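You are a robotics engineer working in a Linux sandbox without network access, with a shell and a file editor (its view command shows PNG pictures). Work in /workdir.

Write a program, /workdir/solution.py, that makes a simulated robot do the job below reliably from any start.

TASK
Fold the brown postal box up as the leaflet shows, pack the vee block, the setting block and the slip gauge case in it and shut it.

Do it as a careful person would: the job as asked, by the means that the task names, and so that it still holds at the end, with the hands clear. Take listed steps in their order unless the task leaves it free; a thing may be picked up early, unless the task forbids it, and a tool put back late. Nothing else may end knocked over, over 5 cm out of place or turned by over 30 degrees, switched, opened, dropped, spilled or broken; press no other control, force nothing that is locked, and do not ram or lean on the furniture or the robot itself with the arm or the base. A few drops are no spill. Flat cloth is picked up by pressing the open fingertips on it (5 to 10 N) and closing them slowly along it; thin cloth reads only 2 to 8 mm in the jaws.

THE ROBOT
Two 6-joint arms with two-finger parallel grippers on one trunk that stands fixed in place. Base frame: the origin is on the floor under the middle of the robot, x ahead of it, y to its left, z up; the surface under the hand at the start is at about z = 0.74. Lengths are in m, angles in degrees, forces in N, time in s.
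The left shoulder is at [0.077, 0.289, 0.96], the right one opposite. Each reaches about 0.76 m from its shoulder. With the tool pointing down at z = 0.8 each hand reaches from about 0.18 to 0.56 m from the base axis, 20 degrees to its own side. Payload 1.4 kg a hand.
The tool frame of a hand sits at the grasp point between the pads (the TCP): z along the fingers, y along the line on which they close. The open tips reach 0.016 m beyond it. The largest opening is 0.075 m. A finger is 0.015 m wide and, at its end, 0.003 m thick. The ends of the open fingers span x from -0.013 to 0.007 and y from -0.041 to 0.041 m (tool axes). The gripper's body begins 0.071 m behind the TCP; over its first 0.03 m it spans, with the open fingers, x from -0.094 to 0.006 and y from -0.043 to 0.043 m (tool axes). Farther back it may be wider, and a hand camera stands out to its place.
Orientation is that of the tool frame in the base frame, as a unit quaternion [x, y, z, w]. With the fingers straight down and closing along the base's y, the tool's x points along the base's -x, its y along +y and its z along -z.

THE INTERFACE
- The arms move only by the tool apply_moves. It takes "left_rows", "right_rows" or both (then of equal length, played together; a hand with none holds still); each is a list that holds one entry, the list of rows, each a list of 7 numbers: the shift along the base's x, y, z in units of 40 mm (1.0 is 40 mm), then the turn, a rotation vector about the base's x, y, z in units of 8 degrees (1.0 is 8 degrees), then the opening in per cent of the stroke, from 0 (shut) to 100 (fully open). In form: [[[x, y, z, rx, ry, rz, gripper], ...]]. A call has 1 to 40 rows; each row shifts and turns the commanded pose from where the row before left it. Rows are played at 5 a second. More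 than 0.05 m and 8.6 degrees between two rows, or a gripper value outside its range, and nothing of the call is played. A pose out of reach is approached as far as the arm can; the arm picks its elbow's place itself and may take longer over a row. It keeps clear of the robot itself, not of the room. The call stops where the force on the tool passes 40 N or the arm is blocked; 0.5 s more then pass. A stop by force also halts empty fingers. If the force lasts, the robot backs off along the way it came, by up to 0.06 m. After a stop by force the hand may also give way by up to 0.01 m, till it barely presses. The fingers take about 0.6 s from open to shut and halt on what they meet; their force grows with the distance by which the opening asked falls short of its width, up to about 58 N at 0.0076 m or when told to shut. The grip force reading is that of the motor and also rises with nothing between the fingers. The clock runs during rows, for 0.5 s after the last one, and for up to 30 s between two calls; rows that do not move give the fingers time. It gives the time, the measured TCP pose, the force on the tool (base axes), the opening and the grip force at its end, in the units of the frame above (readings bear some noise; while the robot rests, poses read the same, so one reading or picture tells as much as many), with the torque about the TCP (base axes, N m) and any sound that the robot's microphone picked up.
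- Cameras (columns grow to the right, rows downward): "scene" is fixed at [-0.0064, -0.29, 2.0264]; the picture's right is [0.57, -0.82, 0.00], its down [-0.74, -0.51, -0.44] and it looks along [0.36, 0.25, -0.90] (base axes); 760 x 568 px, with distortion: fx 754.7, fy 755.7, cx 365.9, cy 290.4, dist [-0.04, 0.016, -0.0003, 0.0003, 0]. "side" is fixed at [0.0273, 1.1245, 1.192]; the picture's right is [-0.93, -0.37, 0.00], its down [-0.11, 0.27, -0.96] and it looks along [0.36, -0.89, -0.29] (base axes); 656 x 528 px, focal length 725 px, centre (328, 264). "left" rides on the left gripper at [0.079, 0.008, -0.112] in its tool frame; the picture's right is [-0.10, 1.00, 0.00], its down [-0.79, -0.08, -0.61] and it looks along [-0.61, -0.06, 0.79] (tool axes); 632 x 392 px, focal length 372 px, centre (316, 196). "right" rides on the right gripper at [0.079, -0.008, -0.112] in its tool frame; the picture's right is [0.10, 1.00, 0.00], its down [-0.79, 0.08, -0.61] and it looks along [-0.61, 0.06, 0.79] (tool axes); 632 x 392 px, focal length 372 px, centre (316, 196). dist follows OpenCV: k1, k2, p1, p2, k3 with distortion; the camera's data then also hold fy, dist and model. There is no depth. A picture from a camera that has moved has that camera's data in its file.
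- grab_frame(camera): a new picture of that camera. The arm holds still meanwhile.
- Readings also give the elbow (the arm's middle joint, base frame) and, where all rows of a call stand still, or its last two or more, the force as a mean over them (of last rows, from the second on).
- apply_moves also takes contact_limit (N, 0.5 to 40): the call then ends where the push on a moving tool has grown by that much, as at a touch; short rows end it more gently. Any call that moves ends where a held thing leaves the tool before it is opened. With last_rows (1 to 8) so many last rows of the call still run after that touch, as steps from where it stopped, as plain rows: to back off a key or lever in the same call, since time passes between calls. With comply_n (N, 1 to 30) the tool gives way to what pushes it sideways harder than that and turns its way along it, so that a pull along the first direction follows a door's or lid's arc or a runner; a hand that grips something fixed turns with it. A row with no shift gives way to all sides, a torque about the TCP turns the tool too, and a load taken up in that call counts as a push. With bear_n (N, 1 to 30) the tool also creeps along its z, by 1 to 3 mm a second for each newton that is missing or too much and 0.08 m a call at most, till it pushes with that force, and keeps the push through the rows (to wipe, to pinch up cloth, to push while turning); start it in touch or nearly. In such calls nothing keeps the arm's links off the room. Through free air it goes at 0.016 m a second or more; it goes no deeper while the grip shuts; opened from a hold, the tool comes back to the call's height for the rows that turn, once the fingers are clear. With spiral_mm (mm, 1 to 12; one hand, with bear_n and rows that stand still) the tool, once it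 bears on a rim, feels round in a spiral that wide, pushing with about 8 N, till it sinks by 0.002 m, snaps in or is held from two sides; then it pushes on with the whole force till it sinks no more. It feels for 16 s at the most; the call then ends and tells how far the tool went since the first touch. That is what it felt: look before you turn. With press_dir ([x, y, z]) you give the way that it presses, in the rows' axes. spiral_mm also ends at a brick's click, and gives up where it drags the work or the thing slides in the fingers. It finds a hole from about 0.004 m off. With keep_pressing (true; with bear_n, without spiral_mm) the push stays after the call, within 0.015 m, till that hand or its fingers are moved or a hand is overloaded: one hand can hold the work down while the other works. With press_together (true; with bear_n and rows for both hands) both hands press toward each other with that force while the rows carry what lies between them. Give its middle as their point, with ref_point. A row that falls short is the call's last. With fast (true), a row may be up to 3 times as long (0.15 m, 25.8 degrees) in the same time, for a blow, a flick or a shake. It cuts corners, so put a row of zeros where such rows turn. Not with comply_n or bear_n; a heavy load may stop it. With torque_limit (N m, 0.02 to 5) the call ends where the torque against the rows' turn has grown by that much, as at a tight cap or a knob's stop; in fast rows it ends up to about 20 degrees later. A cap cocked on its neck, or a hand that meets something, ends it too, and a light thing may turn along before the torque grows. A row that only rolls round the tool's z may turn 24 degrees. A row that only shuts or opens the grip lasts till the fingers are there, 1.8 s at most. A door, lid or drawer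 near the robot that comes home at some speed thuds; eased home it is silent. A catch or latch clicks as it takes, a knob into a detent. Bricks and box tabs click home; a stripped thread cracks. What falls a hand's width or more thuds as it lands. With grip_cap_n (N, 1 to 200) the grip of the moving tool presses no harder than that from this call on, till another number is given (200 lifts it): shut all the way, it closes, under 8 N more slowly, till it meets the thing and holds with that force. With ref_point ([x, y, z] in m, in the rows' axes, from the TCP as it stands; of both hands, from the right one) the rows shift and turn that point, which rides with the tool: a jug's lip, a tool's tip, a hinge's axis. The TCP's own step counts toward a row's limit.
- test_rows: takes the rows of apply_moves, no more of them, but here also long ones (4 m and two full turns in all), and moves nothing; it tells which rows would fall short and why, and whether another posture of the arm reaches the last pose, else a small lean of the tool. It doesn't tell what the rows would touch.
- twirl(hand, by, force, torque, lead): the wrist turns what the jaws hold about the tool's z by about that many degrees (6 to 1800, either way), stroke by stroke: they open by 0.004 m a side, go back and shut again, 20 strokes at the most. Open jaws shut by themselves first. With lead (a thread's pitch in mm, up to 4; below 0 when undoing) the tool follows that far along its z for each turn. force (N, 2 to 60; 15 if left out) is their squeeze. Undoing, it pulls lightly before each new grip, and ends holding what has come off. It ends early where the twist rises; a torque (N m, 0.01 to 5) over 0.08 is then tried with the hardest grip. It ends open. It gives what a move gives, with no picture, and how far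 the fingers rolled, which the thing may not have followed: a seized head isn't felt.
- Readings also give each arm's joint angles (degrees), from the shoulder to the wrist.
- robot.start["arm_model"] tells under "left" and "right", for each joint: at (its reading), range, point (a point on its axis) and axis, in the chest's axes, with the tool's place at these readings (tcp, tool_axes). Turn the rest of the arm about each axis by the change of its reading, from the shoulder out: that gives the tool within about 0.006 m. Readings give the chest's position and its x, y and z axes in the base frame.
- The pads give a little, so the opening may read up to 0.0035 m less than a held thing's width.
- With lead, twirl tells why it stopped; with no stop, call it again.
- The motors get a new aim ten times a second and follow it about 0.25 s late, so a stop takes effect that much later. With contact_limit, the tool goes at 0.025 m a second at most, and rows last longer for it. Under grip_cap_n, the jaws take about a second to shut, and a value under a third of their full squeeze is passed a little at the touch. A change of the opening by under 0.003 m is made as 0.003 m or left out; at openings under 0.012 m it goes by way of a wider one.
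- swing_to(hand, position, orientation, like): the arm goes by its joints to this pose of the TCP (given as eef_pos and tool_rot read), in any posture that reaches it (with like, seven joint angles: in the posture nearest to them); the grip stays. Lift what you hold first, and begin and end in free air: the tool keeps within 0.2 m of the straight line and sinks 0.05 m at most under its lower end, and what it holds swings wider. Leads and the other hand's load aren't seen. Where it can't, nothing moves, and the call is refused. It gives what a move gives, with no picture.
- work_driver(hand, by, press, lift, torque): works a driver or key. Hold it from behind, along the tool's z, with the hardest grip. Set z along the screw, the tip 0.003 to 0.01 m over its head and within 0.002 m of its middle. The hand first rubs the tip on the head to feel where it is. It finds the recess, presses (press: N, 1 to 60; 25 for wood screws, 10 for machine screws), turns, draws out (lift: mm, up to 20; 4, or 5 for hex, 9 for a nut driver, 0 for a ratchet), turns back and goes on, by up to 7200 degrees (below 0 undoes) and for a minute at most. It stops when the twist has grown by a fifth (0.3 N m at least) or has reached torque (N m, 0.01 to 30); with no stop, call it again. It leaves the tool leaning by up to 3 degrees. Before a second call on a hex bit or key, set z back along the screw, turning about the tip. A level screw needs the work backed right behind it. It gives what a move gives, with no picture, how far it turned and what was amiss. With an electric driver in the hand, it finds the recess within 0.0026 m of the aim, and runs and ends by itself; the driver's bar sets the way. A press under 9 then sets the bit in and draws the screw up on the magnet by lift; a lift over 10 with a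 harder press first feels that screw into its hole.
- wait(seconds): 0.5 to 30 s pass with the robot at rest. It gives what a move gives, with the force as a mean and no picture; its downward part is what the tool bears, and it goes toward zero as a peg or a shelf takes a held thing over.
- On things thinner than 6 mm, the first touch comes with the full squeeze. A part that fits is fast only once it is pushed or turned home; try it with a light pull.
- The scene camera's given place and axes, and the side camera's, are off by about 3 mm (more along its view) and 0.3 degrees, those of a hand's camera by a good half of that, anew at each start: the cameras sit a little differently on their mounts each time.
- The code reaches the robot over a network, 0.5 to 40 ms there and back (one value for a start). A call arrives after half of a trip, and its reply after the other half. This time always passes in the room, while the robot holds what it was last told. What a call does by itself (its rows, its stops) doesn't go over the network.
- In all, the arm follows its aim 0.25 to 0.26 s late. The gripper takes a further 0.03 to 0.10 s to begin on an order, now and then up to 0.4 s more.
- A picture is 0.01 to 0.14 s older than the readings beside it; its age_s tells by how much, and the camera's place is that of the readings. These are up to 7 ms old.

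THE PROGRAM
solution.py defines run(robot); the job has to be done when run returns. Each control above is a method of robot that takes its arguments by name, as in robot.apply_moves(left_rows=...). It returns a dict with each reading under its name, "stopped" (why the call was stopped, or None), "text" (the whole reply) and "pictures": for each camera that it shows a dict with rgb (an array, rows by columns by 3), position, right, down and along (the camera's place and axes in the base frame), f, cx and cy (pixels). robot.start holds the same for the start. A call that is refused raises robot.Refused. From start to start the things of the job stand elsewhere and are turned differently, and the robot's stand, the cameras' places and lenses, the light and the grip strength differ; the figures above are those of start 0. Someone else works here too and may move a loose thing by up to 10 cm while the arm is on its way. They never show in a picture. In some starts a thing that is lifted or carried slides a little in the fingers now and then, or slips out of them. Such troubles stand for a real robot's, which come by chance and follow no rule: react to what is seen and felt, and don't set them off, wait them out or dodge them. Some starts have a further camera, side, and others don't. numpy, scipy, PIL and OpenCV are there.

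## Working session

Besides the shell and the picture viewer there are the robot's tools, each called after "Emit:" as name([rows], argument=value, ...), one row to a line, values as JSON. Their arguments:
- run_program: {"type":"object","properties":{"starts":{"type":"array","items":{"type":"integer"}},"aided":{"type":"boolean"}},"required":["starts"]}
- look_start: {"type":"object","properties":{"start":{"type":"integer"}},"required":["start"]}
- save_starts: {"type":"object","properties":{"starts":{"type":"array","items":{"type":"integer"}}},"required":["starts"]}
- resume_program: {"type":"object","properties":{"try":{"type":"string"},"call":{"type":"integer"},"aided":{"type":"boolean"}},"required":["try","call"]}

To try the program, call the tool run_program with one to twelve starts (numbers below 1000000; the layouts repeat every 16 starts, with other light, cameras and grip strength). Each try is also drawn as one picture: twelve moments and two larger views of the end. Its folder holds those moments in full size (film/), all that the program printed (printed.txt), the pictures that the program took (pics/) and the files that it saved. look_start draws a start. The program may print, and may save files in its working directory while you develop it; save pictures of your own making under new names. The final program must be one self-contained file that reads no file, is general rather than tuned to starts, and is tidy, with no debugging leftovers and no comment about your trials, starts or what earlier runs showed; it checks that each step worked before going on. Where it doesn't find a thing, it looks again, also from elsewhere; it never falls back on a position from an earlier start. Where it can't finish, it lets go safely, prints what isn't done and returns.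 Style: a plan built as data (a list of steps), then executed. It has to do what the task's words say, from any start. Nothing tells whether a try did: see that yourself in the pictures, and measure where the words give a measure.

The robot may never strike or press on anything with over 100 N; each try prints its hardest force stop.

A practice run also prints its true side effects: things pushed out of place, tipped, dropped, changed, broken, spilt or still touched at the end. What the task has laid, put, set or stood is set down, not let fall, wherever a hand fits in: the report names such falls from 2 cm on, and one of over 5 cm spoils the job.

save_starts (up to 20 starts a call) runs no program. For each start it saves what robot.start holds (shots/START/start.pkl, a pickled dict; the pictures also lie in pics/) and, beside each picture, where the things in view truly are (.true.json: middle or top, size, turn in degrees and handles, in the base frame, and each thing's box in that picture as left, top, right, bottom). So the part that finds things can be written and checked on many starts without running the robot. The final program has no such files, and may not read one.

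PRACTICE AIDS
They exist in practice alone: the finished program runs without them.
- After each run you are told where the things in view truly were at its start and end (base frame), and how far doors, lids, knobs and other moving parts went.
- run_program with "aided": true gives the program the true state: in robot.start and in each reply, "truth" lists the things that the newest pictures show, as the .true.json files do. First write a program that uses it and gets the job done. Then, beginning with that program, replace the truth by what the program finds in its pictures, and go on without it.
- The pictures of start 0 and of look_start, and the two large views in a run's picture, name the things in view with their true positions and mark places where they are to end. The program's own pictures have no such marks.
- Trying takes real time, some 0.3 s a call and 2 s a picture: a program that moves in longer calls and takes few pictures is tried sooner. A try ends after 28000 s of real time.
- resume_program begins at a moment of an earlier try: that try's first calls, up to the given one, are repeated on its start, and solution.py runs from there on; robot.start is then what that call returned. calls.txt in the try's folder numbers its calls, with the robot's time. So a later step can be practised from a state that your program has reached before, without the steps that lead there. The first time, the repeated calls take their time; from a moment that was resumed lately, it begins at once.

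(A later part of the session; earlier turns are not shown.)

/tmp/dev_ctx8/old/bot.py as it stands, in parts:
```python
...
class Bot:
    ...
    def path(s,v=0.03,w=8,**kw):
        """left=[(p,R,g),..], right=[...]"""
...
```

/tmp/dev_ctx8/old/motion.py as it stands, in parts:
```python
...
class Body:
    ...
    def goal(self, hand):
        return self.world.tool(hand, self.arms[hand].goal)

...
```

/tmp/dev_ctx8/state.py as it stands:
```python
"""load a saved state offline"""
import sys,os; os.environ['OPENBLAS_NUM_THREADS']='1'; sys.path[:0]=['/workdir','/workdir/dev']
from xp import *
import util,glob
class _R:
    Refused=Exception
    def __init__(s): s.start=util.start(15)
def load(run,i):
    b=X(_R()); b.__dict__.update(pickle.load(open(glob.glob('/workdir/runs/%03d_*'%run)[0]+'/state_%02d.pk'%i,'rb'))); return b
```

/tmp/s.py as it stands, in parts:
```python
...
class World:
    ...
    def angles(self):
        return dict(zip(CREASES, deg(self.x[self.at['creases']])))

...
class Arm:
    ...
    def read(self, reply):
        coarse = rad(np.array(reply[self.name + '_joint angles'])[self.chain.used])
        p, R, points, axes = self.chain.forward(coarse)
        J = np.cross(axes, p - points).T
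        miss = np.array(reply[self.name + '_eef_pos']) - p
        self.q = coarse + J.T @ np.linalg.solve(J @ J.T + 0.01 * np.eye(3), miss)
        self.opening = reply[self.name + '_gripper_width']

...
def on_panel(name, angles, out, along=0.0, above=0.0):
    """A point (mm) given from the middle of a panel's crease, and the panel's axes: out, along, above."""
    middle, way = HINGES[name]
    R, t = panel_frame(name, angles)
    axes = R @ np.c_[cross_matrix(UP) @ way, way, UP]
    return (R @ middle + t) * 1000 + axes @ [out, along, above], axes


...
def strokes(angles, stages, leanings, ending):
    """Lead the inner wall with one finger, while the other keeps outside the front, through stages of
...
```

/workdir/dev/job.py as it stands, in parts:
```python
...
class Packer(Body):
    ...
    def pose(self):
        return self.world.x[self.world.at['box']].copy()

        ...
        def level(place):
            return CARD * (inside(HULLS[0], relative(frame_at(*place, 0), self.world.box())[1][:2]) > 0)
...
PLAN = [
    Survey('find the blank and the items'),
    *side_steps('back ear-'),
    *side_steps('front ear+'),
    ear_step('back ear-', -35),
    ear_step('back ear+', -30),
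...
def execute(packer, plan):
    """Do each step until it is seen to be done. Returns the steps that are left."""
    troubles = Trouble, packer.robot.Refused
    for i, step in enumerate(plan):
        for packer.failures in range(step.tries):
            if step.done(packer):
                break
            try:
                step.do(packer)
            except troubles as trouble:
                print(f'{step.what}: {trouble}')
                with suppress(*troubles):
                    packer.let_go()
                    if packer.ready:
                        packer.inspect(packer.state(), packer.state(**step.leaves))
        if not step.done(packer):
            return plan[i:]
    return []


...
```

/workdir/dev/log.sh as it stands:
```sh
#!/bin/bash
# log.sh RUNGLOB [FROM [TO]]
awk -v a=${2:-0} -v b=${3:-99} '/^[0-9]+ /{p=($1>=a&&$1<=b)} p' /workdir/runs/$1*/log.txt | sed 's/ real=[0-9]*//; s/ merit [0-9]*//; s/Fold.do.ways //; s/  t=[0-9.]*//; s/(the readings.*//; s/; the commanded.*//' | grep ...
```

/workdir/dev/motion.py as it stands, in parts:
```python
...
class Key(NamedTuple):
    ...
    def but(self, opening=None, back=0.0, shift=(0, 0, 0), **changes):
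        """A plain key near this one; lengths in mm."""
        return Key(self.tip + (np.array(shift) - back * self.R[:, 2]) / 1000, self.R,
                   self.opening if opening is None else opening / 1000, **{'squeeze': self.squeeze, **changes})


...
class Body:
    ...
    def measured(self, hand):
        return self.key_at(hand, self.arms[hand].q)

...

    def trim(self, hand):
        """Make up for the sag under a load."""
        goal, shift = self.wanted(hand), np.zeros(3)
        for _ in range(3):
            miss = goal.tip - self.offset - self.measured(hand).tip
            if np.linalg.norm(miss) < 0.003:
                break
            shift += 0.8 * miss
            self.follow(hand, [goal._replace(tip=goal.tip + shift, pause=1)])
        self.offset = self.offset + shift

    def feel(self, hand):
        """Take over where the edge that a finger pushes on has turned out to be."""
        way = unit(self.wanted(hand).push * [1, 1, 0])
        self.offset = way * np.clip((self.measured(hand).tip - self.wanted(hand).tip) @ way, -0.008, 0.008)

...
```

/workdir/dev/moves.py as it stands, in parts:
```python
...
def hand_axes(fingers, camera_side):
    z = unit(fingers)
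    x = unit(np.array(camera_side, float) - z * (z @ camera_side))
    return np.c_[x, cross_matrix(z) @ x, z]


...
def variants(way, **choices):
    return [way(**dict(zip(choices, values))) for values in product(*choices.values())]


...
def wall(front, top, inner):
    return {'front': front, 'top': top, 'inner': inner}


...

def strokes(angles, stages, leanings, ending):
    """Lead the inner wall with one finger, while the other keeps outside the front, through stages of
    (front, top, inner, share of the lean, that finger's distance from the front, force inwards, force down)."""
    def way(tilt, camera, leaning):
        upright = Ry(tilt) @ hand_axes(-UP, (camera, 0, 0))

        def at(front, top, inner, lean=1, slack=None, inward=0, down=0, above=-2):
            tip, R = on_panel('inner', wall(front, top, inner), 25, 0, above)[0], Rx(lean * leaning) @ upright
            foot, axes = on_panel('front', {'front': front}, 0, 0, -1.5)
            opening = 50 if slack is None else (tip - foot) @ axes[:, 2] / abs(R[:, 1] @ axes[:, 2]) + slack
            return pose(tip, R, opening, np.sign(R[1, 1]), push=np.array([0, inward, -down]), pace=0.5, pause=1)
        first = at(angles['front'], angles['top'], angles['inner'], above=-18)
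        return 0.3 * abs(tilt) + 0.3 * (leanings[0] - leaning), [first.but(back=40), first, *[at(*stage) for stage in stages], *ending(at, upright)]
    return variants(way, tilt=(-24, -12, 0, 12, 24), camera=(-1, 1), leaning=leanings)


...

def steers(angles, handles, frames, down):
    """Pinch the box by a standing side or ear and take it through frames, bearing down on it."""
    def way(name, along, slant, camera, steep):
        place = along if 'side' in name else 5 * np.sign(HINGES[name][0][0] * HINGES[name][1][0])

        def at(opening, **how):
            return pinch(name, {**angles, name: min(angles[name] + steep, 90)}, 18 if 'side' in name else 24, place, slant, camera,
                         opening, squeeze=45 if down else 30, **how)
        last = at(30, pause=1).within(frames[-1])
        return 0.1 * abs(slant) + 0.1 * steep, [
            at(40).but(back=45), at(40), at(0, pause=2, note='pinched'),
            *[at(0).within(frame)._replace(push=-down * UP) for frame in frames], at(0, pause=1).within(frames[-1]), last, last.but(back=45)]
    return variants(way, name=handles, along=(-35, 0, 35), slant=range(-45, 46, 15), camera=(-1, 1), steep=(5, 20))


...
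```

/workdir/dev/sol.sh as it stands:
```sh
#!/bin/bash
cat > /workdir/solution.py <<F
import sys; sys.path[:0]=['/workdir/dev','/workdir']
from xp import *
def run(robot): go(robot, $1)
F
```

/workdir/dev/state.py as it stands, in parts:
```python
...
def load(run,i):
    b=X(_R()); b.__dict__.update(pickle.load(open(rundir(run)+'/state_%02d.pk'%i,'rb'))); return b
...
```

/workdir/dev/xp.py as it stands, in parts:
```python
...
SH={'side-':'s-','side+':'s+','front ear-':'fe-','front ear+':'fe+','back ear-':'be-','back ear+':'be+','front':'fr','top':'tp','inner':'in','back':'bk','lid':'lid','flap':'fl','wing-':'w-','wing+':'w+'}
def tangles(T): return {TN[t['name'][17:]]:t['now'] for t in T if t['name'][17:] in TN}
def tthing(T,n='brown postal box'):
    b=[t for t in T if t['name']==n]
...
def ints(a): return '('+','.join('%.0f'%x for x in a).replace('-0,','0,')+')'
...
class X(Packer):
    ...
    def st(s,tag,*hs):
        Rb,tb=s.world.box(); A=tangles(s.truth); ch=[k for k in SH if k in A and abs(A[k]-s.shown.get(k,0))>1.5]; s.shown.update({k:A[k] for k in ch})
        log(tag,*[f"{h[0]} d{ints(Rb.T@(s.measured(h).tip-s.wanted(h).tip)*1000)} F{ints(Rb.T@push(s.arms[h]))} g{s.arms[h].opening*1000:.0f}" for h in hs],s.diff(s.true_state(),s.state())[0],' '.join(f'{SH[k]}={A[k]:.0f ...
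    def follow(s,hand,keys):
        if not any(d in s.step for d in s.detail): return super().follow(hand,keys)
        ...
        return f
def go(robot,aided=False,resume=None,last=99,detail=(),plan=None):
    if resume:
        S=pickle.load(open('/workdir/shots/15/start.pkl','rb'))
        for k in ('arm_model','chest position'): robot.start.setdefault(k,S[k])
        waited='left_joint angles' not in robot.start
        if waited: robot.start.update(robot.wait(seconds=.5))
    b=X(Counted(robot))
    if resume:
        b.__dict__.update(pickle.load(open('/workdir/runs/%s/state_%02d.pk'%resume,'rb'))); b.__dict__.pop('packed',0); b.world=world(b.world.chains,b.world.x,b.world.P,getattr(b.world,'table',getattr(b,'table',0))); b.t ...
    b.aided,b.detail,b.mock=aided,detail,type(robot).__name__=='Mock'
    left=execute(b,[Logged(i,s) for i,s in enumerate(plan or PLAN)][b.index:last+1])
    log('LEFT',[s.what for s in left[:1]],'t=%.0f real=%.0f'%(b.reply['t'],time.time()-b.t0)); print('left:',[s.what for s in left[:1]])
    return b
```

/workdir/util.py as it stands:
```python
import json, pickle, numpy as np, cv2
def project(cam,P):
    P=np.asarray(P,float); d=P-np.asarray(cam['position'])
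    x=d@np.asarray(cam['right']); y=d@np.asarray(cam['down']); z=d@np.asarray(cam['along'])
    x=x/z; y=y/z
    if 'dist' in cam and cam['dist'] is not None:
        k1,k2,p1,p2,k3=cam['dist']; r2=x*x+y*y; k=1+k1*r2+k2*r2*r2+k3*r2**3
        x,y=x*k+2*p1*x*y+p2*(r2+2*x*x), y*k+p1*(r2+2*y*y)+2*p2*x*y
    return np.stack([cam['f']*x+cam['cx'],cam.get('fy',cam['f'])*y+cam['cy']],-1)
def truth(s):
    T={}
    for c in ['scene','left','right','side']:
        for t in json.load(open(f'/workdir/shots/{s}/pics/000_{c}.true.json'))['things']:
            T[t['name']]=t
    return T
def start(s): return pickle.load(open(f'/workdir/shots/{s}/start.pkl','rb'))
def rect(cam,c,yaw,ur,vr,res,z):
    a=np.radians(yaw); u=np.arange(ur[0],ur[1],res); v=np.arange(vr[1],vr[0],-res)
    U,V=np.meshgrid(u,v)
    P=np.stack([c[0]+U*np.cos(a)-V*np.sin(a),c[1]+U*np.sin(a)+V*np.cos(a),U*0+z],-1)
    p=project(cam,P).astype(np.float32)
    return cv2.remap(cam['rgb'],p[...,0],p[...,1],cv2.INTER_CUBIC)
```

```bash
cd /workdir && cat dev/model.py
```

```text
from core import *


def mirrored(half):
    return half + [(-u, v) for u, v in half[::-1]]


def flipped(points):
    return [(-u, v) for u, v in points[::-1]]


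# The blank in mm, as it lies flat: u runs across it, v towards the lid. name: (parent, crease, outline)
PANELS = {
    'base': (None, None, mirrored([(81.5, -71.5), (81.5, 71.5)])),
    'front': ('base', ((81.5, -71.5), (-81.5, -71.5)), mirrored([(81.5, -109.7), (81.5, -71.5)])),
    'top': ('front', ((79, -109.7), (-79, -109.7)), mirrored([(79, -116.4), (79, -109.7)])),
    'inner': ('top', ((79, -116.4), (-79, -116.4)),
              mirrored([(28, -152), (30, -155), (60, -155), (62, -152), (77, -152), (79, -116.4)])),
    'back': ('base', ((-81.5, 71.5), (81.5, 71.5)), mirrored([(81.5, 71.5), (81.5, 109.5)])),
    'lid': ('back', ((-77, 109.5), (77, 109.5)), mirrored([(77, 109.5), (77, 114), (77, 238), (77, 242.8)])),
    'flap': ('lid', ((-72, 242.8), (72, 242.8)), mirrored([(72, 242.8), (61, 273)])),
}
for _name, _parent, _crease, _outline in (
        ('side', 'base', [(81.5, 68.1), (81.5, -68.1)], [(81.5, -68.1), (119.7, -68.1), (119.7, 68.1), (81.5, 68.1)]),
        ('front ear', 'side+', [(118, -68.1), (84.5, -68.1)],
         [(84.5, -68.1), (84.5, -117), (108, -117), (118, -97), (118, -68.1)]),
        ('back ear', 'side+', [(84.5, 68.1), (118, 68.1)],
         [(84.5, 68.1), (118, 68.1), (118, 96), (109, 115.3), (84.5, 115.3)]),
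        ('wing', 'lid', [(77, 238), (77, 114)],
         [(77, 114), (85, 119), (95, 129), (102, 139), (107, 150), (107, 226), (77, 238)])):
    PANELS[_name + '+'] = (_parent, _crease, _outline)
    PANELS[_name + '-'] = (_parent.replace('+', '-'), flipped(_crease), flipped(_outline))
SLOTS = [[(27, -62.8), (63, -62.8), (63, -66.8), (27, -66.8)], [(-63, -62.8), (-27, -62.8), (-27, -66.8), (-63, -66.8)]]
CREASES = [name for name in PANELS if name != 'base']
NAMES = list(PANELS)


class Item(NamedTuple):
    """A thing to pack: its size (mm), weight (N), colour, how light it is, its place in the box and its groove (mm)."""
    size: tuple
    weight: float
    colour: str
    shade: int
    slot: tuple
    groove: tuple = ()

    def bounds(self):
        return np.array(self.size) * [[-0.0005, -0.0005, 0], [0.0005, 0.0005, 0.001]]

    def corners(self):
        return np.array(list(product(*self.bounds().T)))

    def faces(self):
        """The corners of its upper faces."""
        x, y, z = np.array(self.size) / [2, 2, 1]
        ridge = [(-y, z), *self.groove, (y, z)]
        return np.array([[(end, *point) for point in pair for end in (-x, x)] for pair in zip(ridge, ridge[1:])]) / 1000

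    def period(self):
        """The turn after which it looks much the same."""
        return np.pi if self.size[0] > 1.2 * self.size[1] else np.pi / 2


ITEMS = {'vee block': Item((45, 40, 25), 2.5, 'steel', -1, (38, -20), ((-14, 25), (0, 10), (14, 25))),
         'setting block': Item((60, 40, 20), 3.0, 'steel', 1, (-31, -20)),
         'slip gauge case': Item((72, 44, 22), 1.5, 'wood', 0, (0, 37))}
LEAFLET = np.array([[-0.21, 0, -0.02], [0.21, 0.3, 0]])
LEAFLET_LEAN = 60


def on_blank(points):
    points = np.array(points, float) / 1000
    return np.concatenate([points, np.full(points.shape[:-1] + (1,), CARD / 2)], -1)


HINGES = {name: (on_blank(PANELS[name][1]).mean(0), unit(np.diff(on_blank(PANELS[name][1]), axis=0)[0]))
          for name in CREASES}


@lru_cache(4096)
def bend(name, angle):
    middle, way = HINGES[name]
    turn = about(way, angle)
    return turn, middle - turn @ middle


def panel_frame(name, angles):
    """A panel's turn and shift from the flat blank, in the box's frame."""
    if name == 'base':
        return np.eye(3), np.zeros(3)
    (R, t), (turn, shift) = panel_frame(PANELS[name][0], angles), bend(name, angles.get(name, 0.0))
    return R @ turn, R @ shift + t


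def fold(angles):
    return {name: panel_frame(name, angles) for name in NAMES}


def carries(crease, name):
    while name is not None and name != crease:
        name = PANELS[name][0]
    return name is not None


def edge_samples(step=0.004):
    """Points along all edges: place, direction, panel, and the crease they lie on (0 for a cut edge)."""
    rows = []
    for i, name in enumerate(NAMES):
        loops = [PANELS[name][2]] + (SLOTS if name == 'base' else [])
        for loop in map(on_blank, loops):
            for a, b in zip(loop, np.roll(loop, -1, 0)):
                length = np.linalg.norm(b - a)
                if length < 0.0038:
                    continue
                n = max(1, round(length / step))
                for p in a + (b - a) * ((np.arange(n) + 0.5) / n)[:, None]:
                    on = 0
                    for k, other in enumerate(NAMES[1:], 1):
                        if name in (other, PANELS[other][0]):
                            c, d = on_blank(PANELS[other][1])
                            s = np.clip((p - c) @ (d - c) / ((d - c) @ (d - c)), 0, 1)
                            if np.linalg.norm(c + s * (d - c) - p) < 0.0006:
                                on = k
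                    if on in (0, i):
                        rows.append((p, (b - a) / length, i, on))
    return [np.array(column) for column in zip(*rows)]


EDGE_POINT, EDGE_WAY, EDGE_PANEL, EDGE_CREASE = edge_samples()
CARRIES = np.array([[carries(crease, name) for crease in CREASES] for name in NAMES])
HULLS = [cv2.convexHull(on_blank(PANELS[name][2])[:, :2].astype(np.float32))[:, 0].astype(float) for name in NAMES]
SLABS = [np.array([(u, v, z) for u, v in hull for z in (0, CARD)]) for hull in HULLS]


def slabs(pose, angles):
    """The corners of every panel, in the base frame."""
    frame, placed = frame_at(*pose), fold(angles)
    return [put(frame, put(placed[name], slab)) for name, slab in zip(NAMES, SLABS)]


def inside(hull, points):
    """How far points lie inside a convex outline (below zero outside)."""
    ways = unit(np.roll(hull, -1, 0) - hull)
    d = points[..., None, :] - hull
    return (ways[:, 0] * d[..., 1] - ways[:, 1] * d[..., 0]).min(-1)


def first_panel(placed, eye, rays):
    """For rays from the eye (box frame): how many ray lengths away the first panel is, and which it is."""
    nearest, which = np.full(len(rays), np.inf), np.full(len(rays), -1)
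    for i, name in enumerate(NAMES):
        R, t = placed[name]
        origin, d = R.T @ (eye - t), rays @ R
        with np.errstate(divide='ignore', invalid='ignore'):
            s = (CARD / 2 + np.sign(origin[2] - CARD / 2) * CARD / 2 - origin[2]) / d[:, 2]
            hit = (s > 0) & (s < nearest) & (inside(HULLS[i], origin[:2] + s[:, None] * d[:, :2]) > 0)
        nearest[hit], which[hit] = s[hit], i
    return nearest, which
```

```bash
cd /workdir && dev/sol.sh "resume=('090_start1',16), last=16, detail=('inner wall',)" && sed -i 's/for packer.failures in range(step.tries)/for packer.failures in range(step.tries)/' dev/job.py && grep -n "call=304" runs/090_start1/log.txt && sed -n 300,332p runs/090_start1/calls.txt | cut -c1-100
```

```text
72:16 roll the inner wall over  t=708.1 call=304 real=921
300 705.6 s apply_moves
301 708.1 s apply_moves
302 708.2 s grab_frame
303 708.3 s grab_frame
304 708.3 s grab_frame
305 712.0 s grab_frame
306 716.9 s apply_moves
307 716.9 s grab_frame
308 721.6 s apply_moves
309 725.6 s apply_moves
310 728.9 s apply_moves
311 729.0 s grab_frame
312 729.0 s grab_frame
313 729.1 s grab_frame
314 735.3 s apply_moves
315 737.9 s apply_moves
316 740.5 s apply_moves
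317 740.6 s grab_frame
318 749.5 s apply_moves
319 751.3 s apply_moves
320 753.5 s apply_moves
321 757.6 s apply_moves
322 764.8 s apply_moves
323 767.9 s apply_moves
324 768.7 s swing_to
325 771.2 s apply_moves
326 773.8 s apply_moves
327 774.5 s swing_to
328 774.5 s grab_frame
329 774.6 s grab_frame
330 774.7 s grab_frame
331 781.1 s apply_moves
332 783.6 s apply_moves
```

```bash
cd /workdir && python3 - <<'E'
import re
p='dev/xp.py'; s=open(p).read()
s=s.replace("def go(robot,aided=False,resume=None,last=99,detail=(),plan=None):","def go(robot,aided=False,resume=None,last=99,detail=(),plan=None,tries=None):\n    plan=[s._replace(tries=tries or s.tries) for s in plan or PLAN]")
open(p,'w').write(s)
E
dev/sol.sh "resume=('090_start1',16), last=16, detail=('inner wall',), tries=1"
```

```text
(no output)
```

Emit:
resume_program(try="090_start1", call=304, aided=true)

```text
start 1: the program ran to its end; ended at 783 s after 49 calls; force stops 0; side effects: none; picture: runs/091_start1/film.png
truly, at the start (base frame, m): brown postal box middle [0.343, 0.082, 0.741], turned 138.0 degrees; vee block middle [0.474, 0.008, 0.752], turned 50.0 degrees; brown postal box inside top [0.342, 0.08, 0.743], turned 138.0 degrees; setting block middle [0.447, -0.17, 0.75], turned 129.0 degrees; slip gauge case middle [0.571, -0.044, 0.751], turned 41.0 degrees; brown postal box left lid wing middle [0.291, -0.112, 0.741], turned to 0.0 degrees (shut 90.0, open 0.0); brown postal box right side middle [0.268, 0.149, 0.741], turned to 0.0 degrees (shut 90.0, open 0.0); brown postal box left back ear middle [0.358, -0.052, 0.741], turned to 0.0 degrees (shut 90.0, open 0.0); brown postal box right front ear middle [0.329, 0.217, 0.741], turned to 0.0 degrees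 (shut 90.0, open 0.0); brown postal box front wall middle [0.403, 0.149, 0.741], turned to -0.0 degrees (shut 90.0, open 0.0); brown postal box right back ear middle [0.208, 0.082, 0.741], turned to 0.0 degrees (shut 90.0, open 0.0); brown postal box lid middle [0.225, -0.05, 0.741], turned to -0.0 degrees (shut 90.0, open 0.0); brown postal box back wall middle [0.282, 0.014, 0.741], turned to -0.0 degrees (shut 90.0, open 0.0); brown postal box wall top middle [0.418, 0.166, 0.741], turned to 0.0 degrees (shut 90.0, open 0.0); brown postal box lid flap middle [0.171, -0.11, 0.741], turned to -0.0 degrees (shut 90.0, open 0.0); brown postal box inner wall middle [0.433, 0.182, 0.741], turned to 0.0 degrees (shut 90.0, open 0.0)
truly, at the end (base frame, m): brown postal box middle [0.398, 0.074, 0.742], turned 15.0 degrees; vee block middle [0.536, -0.199, 0.752], turned 102.0 degrees; brown postal box inside top [0.398, 0.076, 0.743], turned 15.0 degrees; setting block middle [0.447, -0.17, 0.75], turned 129.0 degrees; slip gauge case middle [0.571, -0.044, 0.751], turned 41.0 degrees; brown postal box lid flap middle [0.331, 0.323, 0.741], turned to 0.0 degrees (shut 90.0, open 0.0); brown postal box lid middle [0.353, 0.244, 0.742], turned to -0.0 degrees (shut 90.0, open 0.0); brown postal box left lid wing middle [0.264, 0.223, 0.742], turned to 0.1 degrees (shut 90.0, open 0.0); brown postal box right lid wing middle [0.44, 0.27, 0.742], turned to 0.0 degrees (shut 90.0, open 0.0); box leaflet middle [0.606, 0.417, 0.873], turned -43.0 degrees; brown postal box back wall middle [0.375, 0.162, 0.742], turned to 0.0 degrees (shut 90.0, open 0.0); brown postal box left back ear middle [0.322, 0.127, 0.76], turned to 82.7 degrees (shut 90.0, open 0.0); brown postal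 box right back ear middle [0.438, 0.158, 0.761], turned to 82.6 degrees (shut 90.0, open 0.0); brown postal box left front ear middle [0.361, -0.008, 0.76], turned to 86.7 degrees (shut 90.0, open 0.0); brown postal box wall top middle [0.423, -0.017, 0.775], turned to 54.9 degrees (shut 90.0, open 0.0); brown postal box inner wall middle [0.418, 0.002, 0.781], turned to 63.9 degrees (shut 90.0, open 0.0)
truly, parts that move: brown postal box left lid wing turns from 90 (shut) to 0 (open) degrees: 0 at the start, -0.1 to 0.1 on the way, 0.1 at the end; brown postal box right side turns from 90 (shut) to 0 (open) degrees: 0 at the start, 0 to 153 on the way, 88.4 at the end; brown postal box left back ear turns from 90 (shut) to 0 (open) degrees: 0 at the start, -78.8 to 82.8 on the way, 82.7 at the end; brown postal box right front ear turns from 90 (shut) to 0 (open) degrees: 0 at the start, -43.3 to 97.7 on the way, 85.4 at the end; brown postal box front wall turns from 90 (shut) to 0 (open) degrees: -0 at the start, -0 to 90 on the way, 51.7 at the end; brown postal box right back ear turns from 90 (shut) to 0 (open) degrees: 0 at the start, -40.8 to 82.7 on the way, 82.6 at the end; brown postal box lid turns from 90 (shut) to 0 (open) degrees: -0 at the start, -0 to 0.3 on the way, -0 at the end; brown postal box back wall turns from 90 (shut) to 0 (open) degrees: -0 at the start, -0.2 to 0.3 on the way, 0 at the end
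left: ['roll the inner wall over']
```

```bash
cd /workdir && cat runs/091_start1/log.txt | tail -32; python3 - <<'E'
import sys; sys.path[:0]=['/workdir/dev','/workdir']
from state import *
for s in (1,3,4,5,7):
    for k in (15,16):
        try:
            d=pickle.load(open(f'runs/090_start{s}/state_{k}.pk','rb')); A=tangles(list(d['T'].values())); print(s,k,' '.join(f'{SH[k]}={A[k]:.0f}' for k in SH if k in A and abs(A[k])>1))
        except Exception as e: pass
E
```

```text
   (-82,35,19) r d(-4,-1,-8) F(0,-1,2) g2 box(-1,2,-0) 
   (-89,21,19) r d(-3,-2,-4) F(0,0,1) g2 box(-11,-13,-2) 
   (-96,6,19) r d(-1,-3,-3) F(0,0,1) g2 box(-18,-31,-4) 
   (-104,-8,19) r d(-2,-2,-5) F(0,0,1) g2 box(-27,-48,-6) 
   (-111,-23,19) r d(-2,-2,-3) F(0,0,1) g2 box(-36,-66,-9) 
   (-111,-23,19) r d(-1,-2,-3) F(0,0,1) g2 box(-35,-65,-9) 
   (-111,-23,19) r d(0,-2,-2) F(0,0,1) g30 box(-35,-65,-9) 
   (-112,-34,63) r d(1,-1,-1) F(0,0,0) g30 box(-35,-65,-9) 
    => i116 box(0,4,0) peak 10
  Fold.do.ways right room 12 merit 107 (joints 12) #12 (399,74,15)
   (0,30,7) l d(-5,2,-2) F(1,0,1) g0 box(0,1,-0) 
   (0,30,3) l d(-4,4,-2) F(0,0,-16) g0 box(0,1,-0) 
   (0,-140,84) r d(-4,0,-8) F(0,-1,2) g50 box(1,3,-0) 
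   (0,-117,52) r d(-4,-1,-5) F(0,-1,1) g50 box(1,3,-0) 
   (0,-77,27) r d(-4,-1,-2) F(0,0,-3) g47 box(1,3,-0) fe-=91 fe+=98 fr=65 tp=81 in=34
   (0,-71,32) r d(-2,4,0) F(0,1,-3) g33 box(1,3,-0) fe-=88 fe+=87 fr=67 tp=78
   (0,-64,29) r d(-3,5,-2) F(0,2,-3) g33 box(1,3,-0) fr=80 tp=81
   (0,-60,32) r d(-3,5,-9) F(0,1,-3) g33 box(1,3,-0) fe-=90 fe+=90 fr=90 tp=84
   (0,-62,26) r d(-4,-4,-20) F(0,-3,-3) g33 box(1,3,-0) s+=90 tp=98 in=53
   (0,-64,21) r d(-4,-5,-16) F(0,-4,-2) g33 box(1,3,-0) in=57
   (0,-65,17) r d(-4,1,-11) F(1,-3,-3) g22 box(1,2,-0) in=60
   (0,-68,20) r d(-3,3,-10) F(1,-1,3) g15 box(1,2,-0) tp=74 in=96
   (0,-68,20) r d(-4,0,-10) F(1,-1,3) g8 box(1,2,-0) tp=69 in=111
   (0,-68,20) r d(-4,1,-14) F(0,-1,-6) g8 box(1,2,-0) 
   (0,-68,14) r d(-4,1,-10) F(0,0,-17) g8 box(1,2,-0) 
   (0,-68,14) r d(-2,1,-12) F(0,-1,-8) g12 box(1,2,-0) in=108
   (0,-68,14) r d(-2,0,-2) F(0,0,0) g30 box(1,2,-0) 
   (0,-68,70) r d(-2,0,-2) F(0,-1,1) g30 box(1,2,-0) fe-=87 fe+=86 fr=52 tp=55 in=64
   (0,30,7) l d(0,-1,-1) F(0,0,1) g0 box(-1,0,-0) 
   (0,30,53) l d(1,-1,1) F(0,0,-0) g0 box(-1,0,-0) 
    => i120 box(1,0,0) fr=52 in=64 peak 22 | err tp+13 in-16
LEFT ['roll the inner wall over'] t=783 real=105
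1 15 s-=88 s+=86 fe-=85 fe+=84 be-=83 be+=83 fr=45 tp=1 in=2
1 16 s-=90 s+=88 fe-=86 fe+=85 be-=83 be+=83 fr=47 tp=54 in=26
3 15 s-=86 s+=88 fe-=83 fe+=86 be-=87 be+=86 fr=45 tp=1 in=1
3 16 s-=88 s+=90 fe-=85 fe+=87 be-=87 be+=86 fr=51 tp=54 in=23
4 15 s-=86 s+=70 fe-=84 fe+=82 be-=85 be+=83 fr=45 tp=1 in=1
5 15 s-=87 s+=87 fe-=83 fe+=84 be-=92 be+=81 fr=45 tp=1 in=1
5 16 s-=91 s+=91 fe-=87 fe+=87 be-=92 be+=81 fr=52 tp=53 in=25
7 15 s-=88 s+=90 fe-=86 fe+=86 be-=86 be+=82 fr=45 tp=1 in=1
7 16 s-=89 s+=90 fe-=86 fe+=87 be-=86 be+=82 fr=51 tp=54 in=26
```

```bash
cd /workdir && python3 - <<'E'
p='dev/xp.py'; s=open(p).read()
s=s.replace("""' '.join(f'{SH[k]}={A[k]:.0f}' for k in ch))
    def follow""","""' '.join(f'{SH[k]}={A[k]:.0f}' for k in ch if k not in FINE),*[f'{A[k]:.1f}' for k in FINE],*([ints(10*on_panel('inner',A,38.6)[0][1:])] if 'inner' in FINE else []))
    def follow""")
s=s.replace("def tangles","FINE=[]\ndef tangles",1)
open(p,'w').write(s)
E
cat > solution.py <<'E'
import sys; sys.path[:0]=['/workdir/dev','/workdir']
from xp import *
FINE+=['front','top','inner']
def tucks(angles):
    def ending(at, R):
        home = pose((0, -68.2, 20), R, 0, squeeze=13)
        return [home.but(14, pace=0.25, pause=2), home.but(14,back=10,pause=2), home.but(14,back=8,note='settle'), home.but(back=8,pause=5), home.but(back=8,push=-6 * UP, pace=0.5, pause=2),home.but(back=8,push=-12 * UP, pace=0.5, pause=2),
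                home.but(back=8, push=-18 * UP, pace=0.5, pause=2),home.but(back=2, push=-20 * UP, pace=0.5, pause=2), home.but(12, back=2, push=-12 * UP, pause=2),
                home.but(12, back=8, pause=2),home.but(0, back=8, pause=4,squeeze=20),home.but(0, back=8,push=-15*UP, pause=2,squeeze=20),home.but(0, back=8,push=-28*UP, pause=2,squeeze=20),home.but(0, back=8,push=-15*UP, pause=2,squeeze=8),
                home.but(12, back=0, pause=1),home.but(16, back=0, pause=1),home.but(30, back=0, pause=1), home.but(30, back=50)]
    front, inner = max(angles['front'] + 8, 64), angles['inner'] + 10
    top = max(180 - front - inner, angles['top'] + 5)
    return strokes(angles, [(front, top, inner, 1, 16, 0.5, 3), (front, top, inner, 1, 1, 2, 3), (77, top + 2, inner, 0.75, 1, 4, 4),
                            (86, 76, inner + 2, 0.45, 1, 3, 6), (87, 84, max(inner, 44), 0.2, 4, -2, 9),
                            (87, 92, max(inner, 50), 0.1, 6, -4, 7), (90, 90, 70, 0, 2.5, -2, 6)], (36, 30, 24), ending)
PLAN[16]=PLAN[16]._replace(ways=tucks)
def run(robot): go(robot, resume=('090_start1',16), last=16, detail=('inner wall',), tries=1)
E
```

```text
(no output)
```

Emit:
resume_program(try="090_start1", call=304, aided=true)

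```text
start 1: the program ran to its end; ended at 807 s after 65 calls; force stops 0; side effects: none; picture: runs/092_start1/film.png
truly, at the start (base frame, m): brown postal box middle [0.343, 0.082, 0.741], turned 138.0 degrees; vee block middle [0.474, 0.008, 0.752], turned 50.0 degrees; brown postal box inside top [0.342, 0.08, 0.743], turned 138.0 degrees; setting block middle [0.447, -0.17, 0.75], turned 129.0 degrees; slip gauge case middle [0.571, -0.044, 0.751], turned 41.0 degrees; brown postal box left lid wing middle [0.291, -0.112, 0.741], turned to 0.0 degrees (shut 90.0, open 0.0); brown postal box right side middle [0.268, 0.149, 0.741], turned to 0.0 degrees (shut 90.0, open 0.0); brown postal box left back ear middle [0.358, -0.052, 0.741], turned to 0.0 degrees (shut 90.0, open 0.0); brown postal box right front ear middle [0.329, 0.217, 0.741], turned to 0.0 degrees (shut 90.0, open 0.0); brown postal box front wall middle [0.403, 0.149, 0.741], turned to -0.0 degrees (shut 90.0, open 0.0); brown postal box right back ear middle [0.208, 0.082, 0.741], turned to 0.0 degrees (shut 90.0, open 0.0); brown postal box lid middle [0.225, -0.05, 0.741], turned to -0.0 degrees (shut 90.0, open 0.0); brown postal box back wall middle [0.282, 0.014, 0.741], turned to -0.0 degrees (shut 90.0, open 0.0); brown postal box wall top middle [0.418, 0.166, 0.741], turned to 0.0 degrees (shut 90.0, open 0.0); brown postal box lid flap middle [0.171, -0.11, 0.741], turned to -0.0 degrees (shut 90.0, open 0.0); brown postal box inner wall middle [0.433, 0.182, 0.741], turned to 0.0 degrees (shut 90.0, open 0.0)
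truly, at the end (base frame, m): brown postal box middle [0.399, 0.072, 0.742], turned 15.0 degrees; vee block middle [0.536, -0.199, 0.752], turned 102.0 degrees; brown postal box inside top [0.399, 0.074, 0.743], turned 15.0 degrees; setting block middle [0.447, -0.17, 0.75], turned 129.0 degrees; slip gauge case middle [0.571, -0.044, 0.751], turned 41.0 degrees; brown postal box lid flap middle [0.332, 0.321, 0.741], turned to 0.0 degrees (shut 90.0, open 0.0); brown postal box lid middle [0.353, 0.242, 0.741], turned to -0.0 degrees (shut 90.0, open 0.0); brown postal box left lid wing middle [0.265, 0.221, 0.742], turned to 0.1 degrees (shut 90.0, open 0.0); brown postal box right lid wing middle [0.441, 0.268, 0.742], turned to 0.0 degrees (shut 90.0, open 0.0); box leaflet middle [0.606, 0.417, 0.873], turned -43.0 degrees; brown postal box back wall middle [0.376, 0.16, 0.742], turned to -0.0 degrees (shut 90.0, open 0.0); brown postal box left back ear middle [0.323, 0.125, 0.76], turned to 82.7 degrees (shut 90.0, open 0.0); brown postal box right back ear middle [0.439, 0.156, 0.761], turned to 82.6 degrees (shut 90.0, open 0.0); brown postal box wall top middle [0.417, 0.006, 0.78], turned to 77.7 degrees (shut 90.0, open 0.0); brown postal box front wall middle [0.418, 0.003, 0.761], turned to 89.4 degrees (shut 90.0, open 0.0); brown postal box inner wall middle [0.416, 0.01, 0.762], turned to 100.9 degrees (shut 90.0, open 0.0)
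truly, parts that move: brown postal box left lid wing turns from 90 (shut) to 0 (open) degrees: 0 at the start, 0 to 0.1 on the way, 0.1 at the end; brown postal box right side turns from 90 (shut) to 0 (open) degrees: 0 at the start, 0 to 89.9 on the way, 89.4 at the end; brown postal box left back ear turns from 90 (shut) to 0 (open) degrees: 0 at the start, 0 to 82.7 on the way, 82.7 at the end; brown postal box right front ear turns from 90 (shut) to 0 (open) degrees: 0 at the start, 0 to 97 on the way, 89.5 at the end; brown postal box front wall turns from 90 (shut) to 0 (open) degrees: -0 at the start, -0 to 89.9 on the way, 89.4 at the end; brown postal box right back ear turns from 90 (shut) to 0 (open) degrees: 0 at the start, 0 to 82.6 on the way, 82.6 at the end; brown postal box lid turns from 90 (shut) to 0 (open) degrees: -0 at the start, -0 to 0.1 on the way, -0 at the end; brown postal box back wall turns from 90 (shut) to 0 (open) degrees: -0 at the start, -0 to 1.7 on the way, -0 at the end
left: []
```

```bash
cd /workdir && cat runs/092_start1/log.txt | tail -32
```

```text
   (0,-115,52) r d(-2,-1,-2) F(0,0,1) g50 box(2,4,0)  46.6 53.7 26.3 (-735,668)
   (0,-77,27) r d(-5,-2,-3) F(0,0,-3) g47 box(2,4,0) fe-=89 fe+=97 62.0 81.9 34.4 (-454,403)
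   (0,-71,32) r d(-3,6,1) F(0,1,-2) g33 box(2,4,0) fe+=87 67.5 76.7 34.3 (-421,417)
   (0,-64,29) r d(-4,7,-2) F(1,2,-3) g33 box(2,4,0)  80.0 80.5 34.3 (-345,315)
   (0,-60,32) r d(-4,6,-9) F(0,1,-3) g33 box(2,4,0) fe+=90 89.8 84.0 34.8 (-311,219)
   (0,-62,26) r d(-4,-3,-19) F(0,-3,-3) g33 box(2,4,0) s+=90 89.6 97.7 53.9 (-465,50)
   (0,-64,21) r d(-4,-3,-14) F(0,-4,-3) g33 box(2,4,0)  89.3 97.7 56.9 (-483,42)
  TEXT stopped in row 3 (right hand): the held thing left the tool; the commanded pose is now the measured one
   (2,34,3) l d(-4,5,-2) F(0,0,-16) g0 box(2,4,0)  87.9 85.9 73.5 (-513,48)
   (0,-65,17) r d(-3,3,-8) F(0,0,-0) g22 box(2,4,0)  87.9 85.9 73.5 (-513,48)
   (0,-68,20) r d(-2,4,-10) F(0,-1,3) g19 box(2,4,0)  88.1 84.7 78.3 (-536,40)
   (0,-68,30) r d(-2,3,-19) F(0,-2,6) g19 box(2,4,0)  88.1 84.3 78.9 (-537,40)
   (0,-68,28) r d(-3,4,-18) F(0,-2,6) g19 box(2,4,0)  88.1 84.2 79.1 (-538,40)
   (0,-68,28) r d(-2,2,-11) F(0,-1,4) g17 box(2,3,0) bk=2 88.1 81.0 84.3 (-552,40)
   (0,-68,28) r d(-2,3,-19) F(0,-1,0) g17 box(2,3,0) bk=0 88.2 80.7 84.7 (-552,39)
   (0,-68,28) r d(-2,3,-20) F(0,-1,-6) g17 box(2,3,0)  88.2 80.5 85.0 (-553,39)
   (0,-68,28) r d(-3,3,-21) F(0,-1,-11) g17 box(2,3,0)  88.2 80.4 85.3 (-554,39)
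   (0,-68,22) r d(-3,3,-17) F(0,-1,-14) g17 box(2,3,0)  88.2 80.2 85.6 (-555,39)
   (0,-68,22) r d(-2,3,-14) F(0,-1,-7) g17 box(2,3,0)  88.2 79.8 86.2 (-556,39)
   (0,-68,28) r d(-3,2,-13) F(0,-1,4) g16 box(2,3,0) bk=2 88.3 77.2 90.5 (-568,39)
   (0,-68,28) r d(-3,0,-13) F(0,-1,4) g9 box(2,3,0)  89.9 70.5 109.6 (-653,33)
   (0,-68,28) r d(-2,0,-21) F(0,-1,-8) g9 box(2,3,0) bk=0 89.9 72.5 107.8 (-653,31)
   (0,-68,28) r d(-4,0,-24) F(0,-1,-20) g9 box(2,3,0)  89.8 75.7 104.7 (-653,28)
   (0,-68,28) r d(-3,0,-20) F(0,0,-9) g9 box(2,3,0)  89.9 76.5 104.0 (-653,27)
   (0,-68,20) r d(-2,0,-1) F(0,0,0) g13 box(2,3,0)  89.4 76.7 101.9 (-640,27)
   (0,-68,20) r d(-2,0,1) F(0,0,-0) g16 box(2,3,0)  89.4 76.9 101.8 (-641,27)
   (0,-68,20) r d(-1,0,1) F(0,0,-0) g30 box(2,3,0)  89.4 77.0 101.6 (-640,27)
   (0,-68,70) r d(-2,-1,-3) F(0,0,1) g30 box(2,3,0)  89.4 77.2 101.5 (-641,27)
   (0,30,7) l d(0,-1,-1) F(0,0,1) g0 box(0,-1,-0)  89.4 77.7 100.9 (-640,26)
   (0,30,53) l d(0,0,-1) F(0,0,0) g0 box(0,-1,-0)  89.4 77.7 100.9 (-640,26)
    => i120 box(0,0,0) fe-=90 fe+=90 fr=89 tp=78 in=101 peak 24 | err tp-21 in+6
LEFT [] t=806 real=153
```

```bash
cd /workdir && python3 - <<'E'
p='dev/moves.py'; s=open(p).read()
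a=s.index("def strokes("); b=s.index("def steers(")
s=s[:a]+'''def strokes(angles, out, stages, leanings, ending):
    """Lead the inner wall with one finger, while the other keeps outside the front, through stages of
    (front, top, inner, share of the lean, that finger's distance from the front, force inwards, force down, note)."""
    def way(tilt, camera, leaning):
        upright = Ry(tilt) @ hand_axes(-UP, (camera, 0, 0))

        def at(front, top, inner, lean=1, slack=None, inward=0, down=0, note='', above=-2):
            tip, R = on_panel('inner', wall(front, top, inner), out, 0, above)[0], Rx(lean * leaning) @ upright
            foot, axes = on_panel('front', {'front': front}, 0, 0, -1.5)
            opening = 50 if slack is None else (tip - foot) @ axes[:, 2] / abs(R[:, 1] @ axes[:, 2]) + slack
            return pose(tip, R, opening, np.sign(R[1, 1]), push=np.array([0, inward, -down]), pace=0.5, pause=1, note=note, squeeze=35)
        first = at(angles['front'], angles['top'], angles['inner'], note='settle', above=-18)
        return 0.3 * abs(tilt) + 0.3 * (leanings[0] - leaning), [first.but(back=40), first, *[at(*stage) for stage in stages], *ending(at, upright)]
    return variants(way, tilt=(-24, -12, 0, 12, 24), camera=(-1, 1), leaning=leanings)


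def bends(angles):
    """Stand the front up and bend its top over onto the ears."""
    return strokes(angles, 25, [(*creases, 1, None, *push) for creases, push in (
        ((70, 8, 5), (2, 0)), ((90, 16, 12), (5, 1)), ((90, 32, 19), (5, 3)), ((90, 45, 27), (2, 5.5)), ((88, 80, 20), (-1.5, 9)),
        ((88, 90, 25), (-2, 14)), ((88, 90, 25), (-2, 14)), ((80, 75, 10), (0, 2)))], (16, 8),
        lambda at, R: [at(60, 57, 2, above=-20), at(60, 57, 2, above=-20).but(back=40)])


def tucks(angles):
    """Catch the front between the fingers and stand it up, roll the inner wall down over the ears, and draw its tabs into the slots."""
    rest, first = angles['top'] + angles['inner'], max(angles['front'] + 8, 64)

    def stage(front, curl, lean, slack, inward, note=''):
        strain = max(curl - rest, 8)
        top, dip = min(54 + 0.7 * strain, 90), rad(front + rest + strain - 180)
        return front, top, rest + strain - top, lean, slack, inward, 7.5 * min(strain / 70, 1) * (math.cos(dip) + 0.3 * math.sin(dip)), note

    def ending(at, R):
        home = pose((0, -68.2, 19), R, 0, squeeze=13)
        return [home.but(12, push=-2 * UP, pace=0.4, pause=1, squeeze=35), home.but(pause=4, squeeze=35), home.but(push=-10 * UP, pace=0.5, pause=2),
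                home.but(back=-6, push=-20 * UP, pace=0.5, pause=2), home.but(12, back=-6, push=-12 * UP, pause=2),
                home.but(30, back=-6, pause=1), home.but(30, back=50)]
    return strokes(angles, 22, [
        stage(first, 180 - first, 1, 16, 0.5), stage(first, 180 - first, 1, 0, 2), stage(77, 118, 0.75, 0, 3), stage(88, 122, 0.45, 0, 2, 'level'),
        stage(89, 135, 0.2, 0, 0), stage(90, 148, 0.1, 0, -1), stage(90, 160, 0, 0, -1)], (36, 30, 24), ending)


'''+s[b:]
open(p,'w').write(s)
p='dev/motion.py'; s=open(p).read()
s=s.replace('''    def trim(self, hand):
        """Make up for the sag under a load."""''','''    def trim(self, hand, axes=(1, 1, 1)):
        """Make up for how far the arm gives under a load."""''')
s=s.replace("miss = goal.tip - self.offset - self.measured(hand).tip","miss = (goal.tip - self.offset - self.measured(hand).tip) * axes")
s=s.replace('''    def feel(self, hand):''','''    def level(self, hand):
        self.trim(hand, UP)

    def feel(self, hand):''')
open(p,'w').write(s)
E
cat > dev/sol.sh <<'E'
#!/bin/bash
cat > /workdir/solution.py <<F
import sys; sys.path[:0]=['/workdir/dev','/workdir']
from xp import *
$2
def run(robot): go(robot, $1)
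F
E
dev/sol.sh "resume=('090_start1',16), last=16, detail=('inner wall',), tries=1" "FINE+=['front','top','inner']"; dev/log.sh 090_start4 5 13
```

```text
5 lift the front ear+ call=75
  right room 21 (joints 21) #14 (370,154,-54)
    => i32 box(0,1,0) fe+=29 peak 23
5 lift the front ear+ call=90
  right room 22 (joints 22) #15 (371,154,-54)
    => i36 box(0,0,0) fe+=63 peak 24
6 haul the side+ up call=104
  right room 16 (table 16) #39 (371,154,-54)
    sight v39 corr (1,4,-1)
    => i40 box(-2,0,1) s+=52 fe+=-6 peak 25 | err s+-5
7 fold the side+ over call=117
  left room 21 (joints) #5 (370,155,-54)
    => i44 box(-10,1,0) s+=71 peak 12 | err s+-5
8 crease the side+ call=128
  move_box.ways left room 21 (joints) #12 (365,164,-54)
    sight v48 corr (-3,0,0)
    => i49 box(-1,3,-0) peak 5
  left room 27 (box) #15 (402,112,-55)
    => i53 box(-20,1,0) s+=88 be+=-32 peak 27 | err s+-5
9 turn the back ear- in call=148
  move_box.ways left room 31 (joints) #12 (391,130,-55)
    => i58 box(1,0,-1) peak 4
  left room 17 (box 30) #7 (401,110,-36)
    => i62 box(1,1,-0) be-=85 peak 17
10 turn the back ear+ in call=169
  left room 17 (joints 30) #2 (402,110,-36)
    sight v65 corr (-4,-5,-1)
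    => i66 box(0,0,0) be+=83 peak 16
11 turn the front ear- in call=181
  move_box.ways left room 32 (joints) #14 (403,111,-35)
    sight v70 corr (-1,3,0)
    => i71 box(-3,-2,-1) peak 5
  right room 13 (box 13) #4 (398,127,23)
    sight v74 corr (4,-2,1)
    => i75 box(1,-1,0) fe-=84 peak 16
12 turn the front ear+ in call=202
  left room 16 (joints 19) #6 (399,126,23)
    sight v78 corr (-3,4,-1)
    => i79 box(1,0,-0) s+=70 fe+=82 peak 18
13 bend the front up call=214
  right room 24 (joints) #12 (399,127,23)
    => i83 box(2,-2,-1) s-=87 fr=20 peak 6
```

Emit:
resume_program(try="090_start1", call=304, aided=true)

```text
start 1: the program ran to its end; ended at 785 s after 53 calls; force stops 0; side effects: none; picture: runs/093_start1/film.png
truly, at the start (base frame, m): brown postal box middle [0.343, 0.082, 0.741], turned 138.0 degrees; vee block middle [0.474, 0.008, 0.752], turned 50.0 degrees; brown postal box inside top [0.342, 0.08, 0.743], turned 138.0 degrees; setting block middle [0.447, -0.17, 0.75], turned 129.0 degrees; slip gauge case middle [0.571, -0.044, 0.751], turned 41.0 degrees; brown postal box left lid wing middle [0.291, -0.112, 0.741], turned to 0.0 degrees (shut 90.0, open 0.0); brown postal box right side middle [0.268, 0.149, 0.741], turned to 0.0 degrees (shut 90.0, open 0.0); brown postal box left back ear middle [0.358, -0.052, 0.741], turned to 0.0 degrees (shut 90.0, open 0.0); brown postal box right front ear middle [0.329, 0.217, 0.741], turned to 0.0 degrees (shut 90.0, open 0.0); brown postal box front wall middle [0.403, 0.149, 0.741], turned to -0.0 degrees (shut 90.0, open 0.0); brown postal box right back ear middle [0.208, 0.082, 0.741], turned to 0.0 degrees (shut 90.0, open 0.0); brown postal box lid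 middle [0.225, -0.05, 0.741], turned to -0.0 degrees (shut 90.0, open 0.0); brown postal box back wall middle [0.282, 0.014, 0.741], turned to -0.0 degrees (shut 90.0, open 0.0); brown postal box wall top middle [0.418, 0.166, 0.741], turned to 0.0 degrees (shut 90.0, open 0.0); brown postal box lid flap middle [0.171, -0.11, 0.741], turned to -0.0 degrees (shut 90.0, open 0.0); brown postal box inner wall middle [0.433, 0.182, 0.741], turned to 0.0 degrees (shut 90.0, open 0.0)
truly, at the end (base frame, m): brown postal box middle [0.398, 0.073, 0.742], turned 15.0 degrees; vee block middle [0.536, -0.199, 0.752], turned 102.0 degrees; brown postal box inside top [0.398, 0.075, 0.743], turned 15.0 degrees; setting block middle [0.447, -0.17, 0.75], turned 129.0 degrees; slip gauge case middle [0.571, -0.044, 0.751], turned 41.0 degrees; brown postal box lid flap middle [0.332, 0.322, 0.742], turned to -0.0 degrees (shut 90.0, open 0.0); brown postal box lid middle [0.353, 0.243, 0.742], turned to -0.0 degrees (shut 90.0, open 0.0); brown postal box left lid wing middle [0.264, 0.223, 0.742], turned to 0.2 degrees (shut 90.0, open 0.0); brown postal box right lid wing middle [0.441, 0.269, 0.742], turned to 0.0 degrees (shut 90.0, open 0.0); box leaflet middle [0.606, 0.417, 0.873], turned -43.0 degrees; brown postal box back wall middle [0.375, 0.161, 0.742], turned to 0.0 degrees (shut 90.0, open 0.0); brown postal box left back ear middle [0.322, 0.126, 0.76], turned to 82.7 degrees (shut 90.0, open 0.0); brown postal box right back ear middle [0.438, 0.157, 0.761], turned to 82.6 degrees (shut 90.0, open 0.0); brown postal box left front ear middle [0.36, -0.009, 0.76], turned to 86.7 degrees (shut 90.0, open 0.0); brown postal box wall top middle [0.422, -0.018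, 0.775], turned to 54.9 degrees (shut 90.0, open 0.0); brown postal box inner wall middle [0.418, -0.003, 0.789], turned to 36.3 degrees (shut 90.0, open 0.0)
truly, parts that move: brown postal box left lid wing turns from 90 (shut) to 0 (open) degrees: 0 at the start, 0 to 0.2 on the way, 0.2 at the end; brown postal box right side turns from 90 (shut) to 0 (open) degrees: 0 at the start, 0 to 90.1 on the way, 88.4 at the end; brown postal box left back ear turns from 90 (shut) to 0 (open) degrees: 0 at the start, 0 to 82.7 on the way, 82.7 at the end; brown postal box right front ear turns from 90 (shut) to 0 (open) degrees: 0 at the start, 0 to 100 on the way, 85.4 at the end; brown postal box front wall turns from 90 (shut) to 0 (open) degrees: -0 at the start, -0 to 89.9 on the way, 51.2 at the end; brown postal box right back ear turns from 90 (shut) to 0 (open) degrees: 0 at the start, 0 to 82.6 on the way, 82.6 at the end; brown postal box lid turns from 90 (shut) to 0 (open) degrees: -0 at the start, -0 to 0.1 on the way, -0 at the end; brown postal box back wall turns from 90 (shut) to 0 (open) degrees: -0 at the start, -0.1 to 0.3 on the way, 0 at the end
left: ['roll the inner wall over']
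```

```bash
cd /workdir && cat runs/093_start1/log.txt | tail -22
```

```text
   (0,-142,82) r d(-1,0,-7) F(0,-1,2) g50 box(1,2,0)  46.6 53.7 26.3 (-735,668)
   (0,-119,49) r d(-2,0,-4) F(0,-1,1) g50 box(1,2,0)  46.6 53.7 26.3 (-735,668)
   (0,-79,29) r d(-6,-4,-3) F(0,1,-4) g44 box(1,2,0) fe-=93 fe+=100 65.4 82.5 33.7 (-431,387)
   (0,-73,33) r d(-3,5,-0) F(0,1,-3) g29 box(1,2,0) fe-=88 fe+=88 71.2 77.6 33.4 (-395,397)
   (0,-65,31) r d(-4,4,-3) F(0,2,-3) g29 box(1,2,0)  82.2 82.7 33.7 (-336,288)
   (0,-60,27) r d(-4,2,-4) F(1,1,-3) g28 box(1,2,0) fe+=90 89.3 88.2 36.8 (-334,182)
   (0,-60,31) r d(-4,2,-7) F(0,1,-2) g28 box(1,2,0)  89.3 88.3 36.8 (-334,182)
   (0,-60,33) r d(-3,2,-9) F(0,1,-2) g28 box(1,2,0)  89.3 88.4 36.8 (-335,181)
   (0,-61,30) r d(-4,-1,-7) F(0,0,-3) g24 box(1,2,0)  86.8 91.1 43.3 (-379,145)
   (0,-62,27) r d(-3,-2,-5) F(1,-1,-4) g20 box(1,2,0)  87.7 94.7 51.5 (-436,82)
   (0,-64,26) r d(-4,-1,-5) F(0,-1,-3) g18 box(1,2,0) s+=90 88.2 97.8 55.7 (-477,50)
   (0,-68,25) r d(-2,3,-2) F(0,-1,-1) g16 box(1,2,0)  89.9 90.5 66.7 (-498,41)
   (0,-68,25) r d(-3,3,-2) F(0,-1,1) g16 box(1,2,0)  89.9 90.2 67.2 (-500,41)
   (0,-68,25) r d(-3,3,-5) F(0,-1,-8) g16 box(1,2,0)  89.3 91.5 66.0 (-501,41)
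   (0,-68,19) r d(-4,4,-2) F(1,0,-19) g16 box(1,2,0)  89.0 92.5 65.1 (-501,41)
   (0,-68,19) r d(-3,3,1) F(0,0,-12) g16 box(1,2,0)  89.0 92.5 65.1 (-501,41)
   (0,-68,19) r d(0,6,4) F(0,-1,-1) g30 box(1,2,0)  85.4 84.7 51.5 (-391,151)
   (0,-68,75) r d(-3,1,-0) F(0,0,0) g30 box(1,2,0) s+=88 fe+=85 51.2 54.9 36.3 (-630,613)
   (0,30,7) l d(1,-1,-0) F(0,0,0) g0 box(0,0,0)  51.2 54.9 36.3 (-630,613)
   (0,30,53) l d(1,-1,2) F(0,0,-1) g0 box(0,0,0)  51.2 54.9 36.3 (-630,613)
    => i120 box(1,0,0) fr=51 in=36 peak 25 | err tp+16 in-14
LEFT ['roll the inner wall over'] t=785 real=106
```

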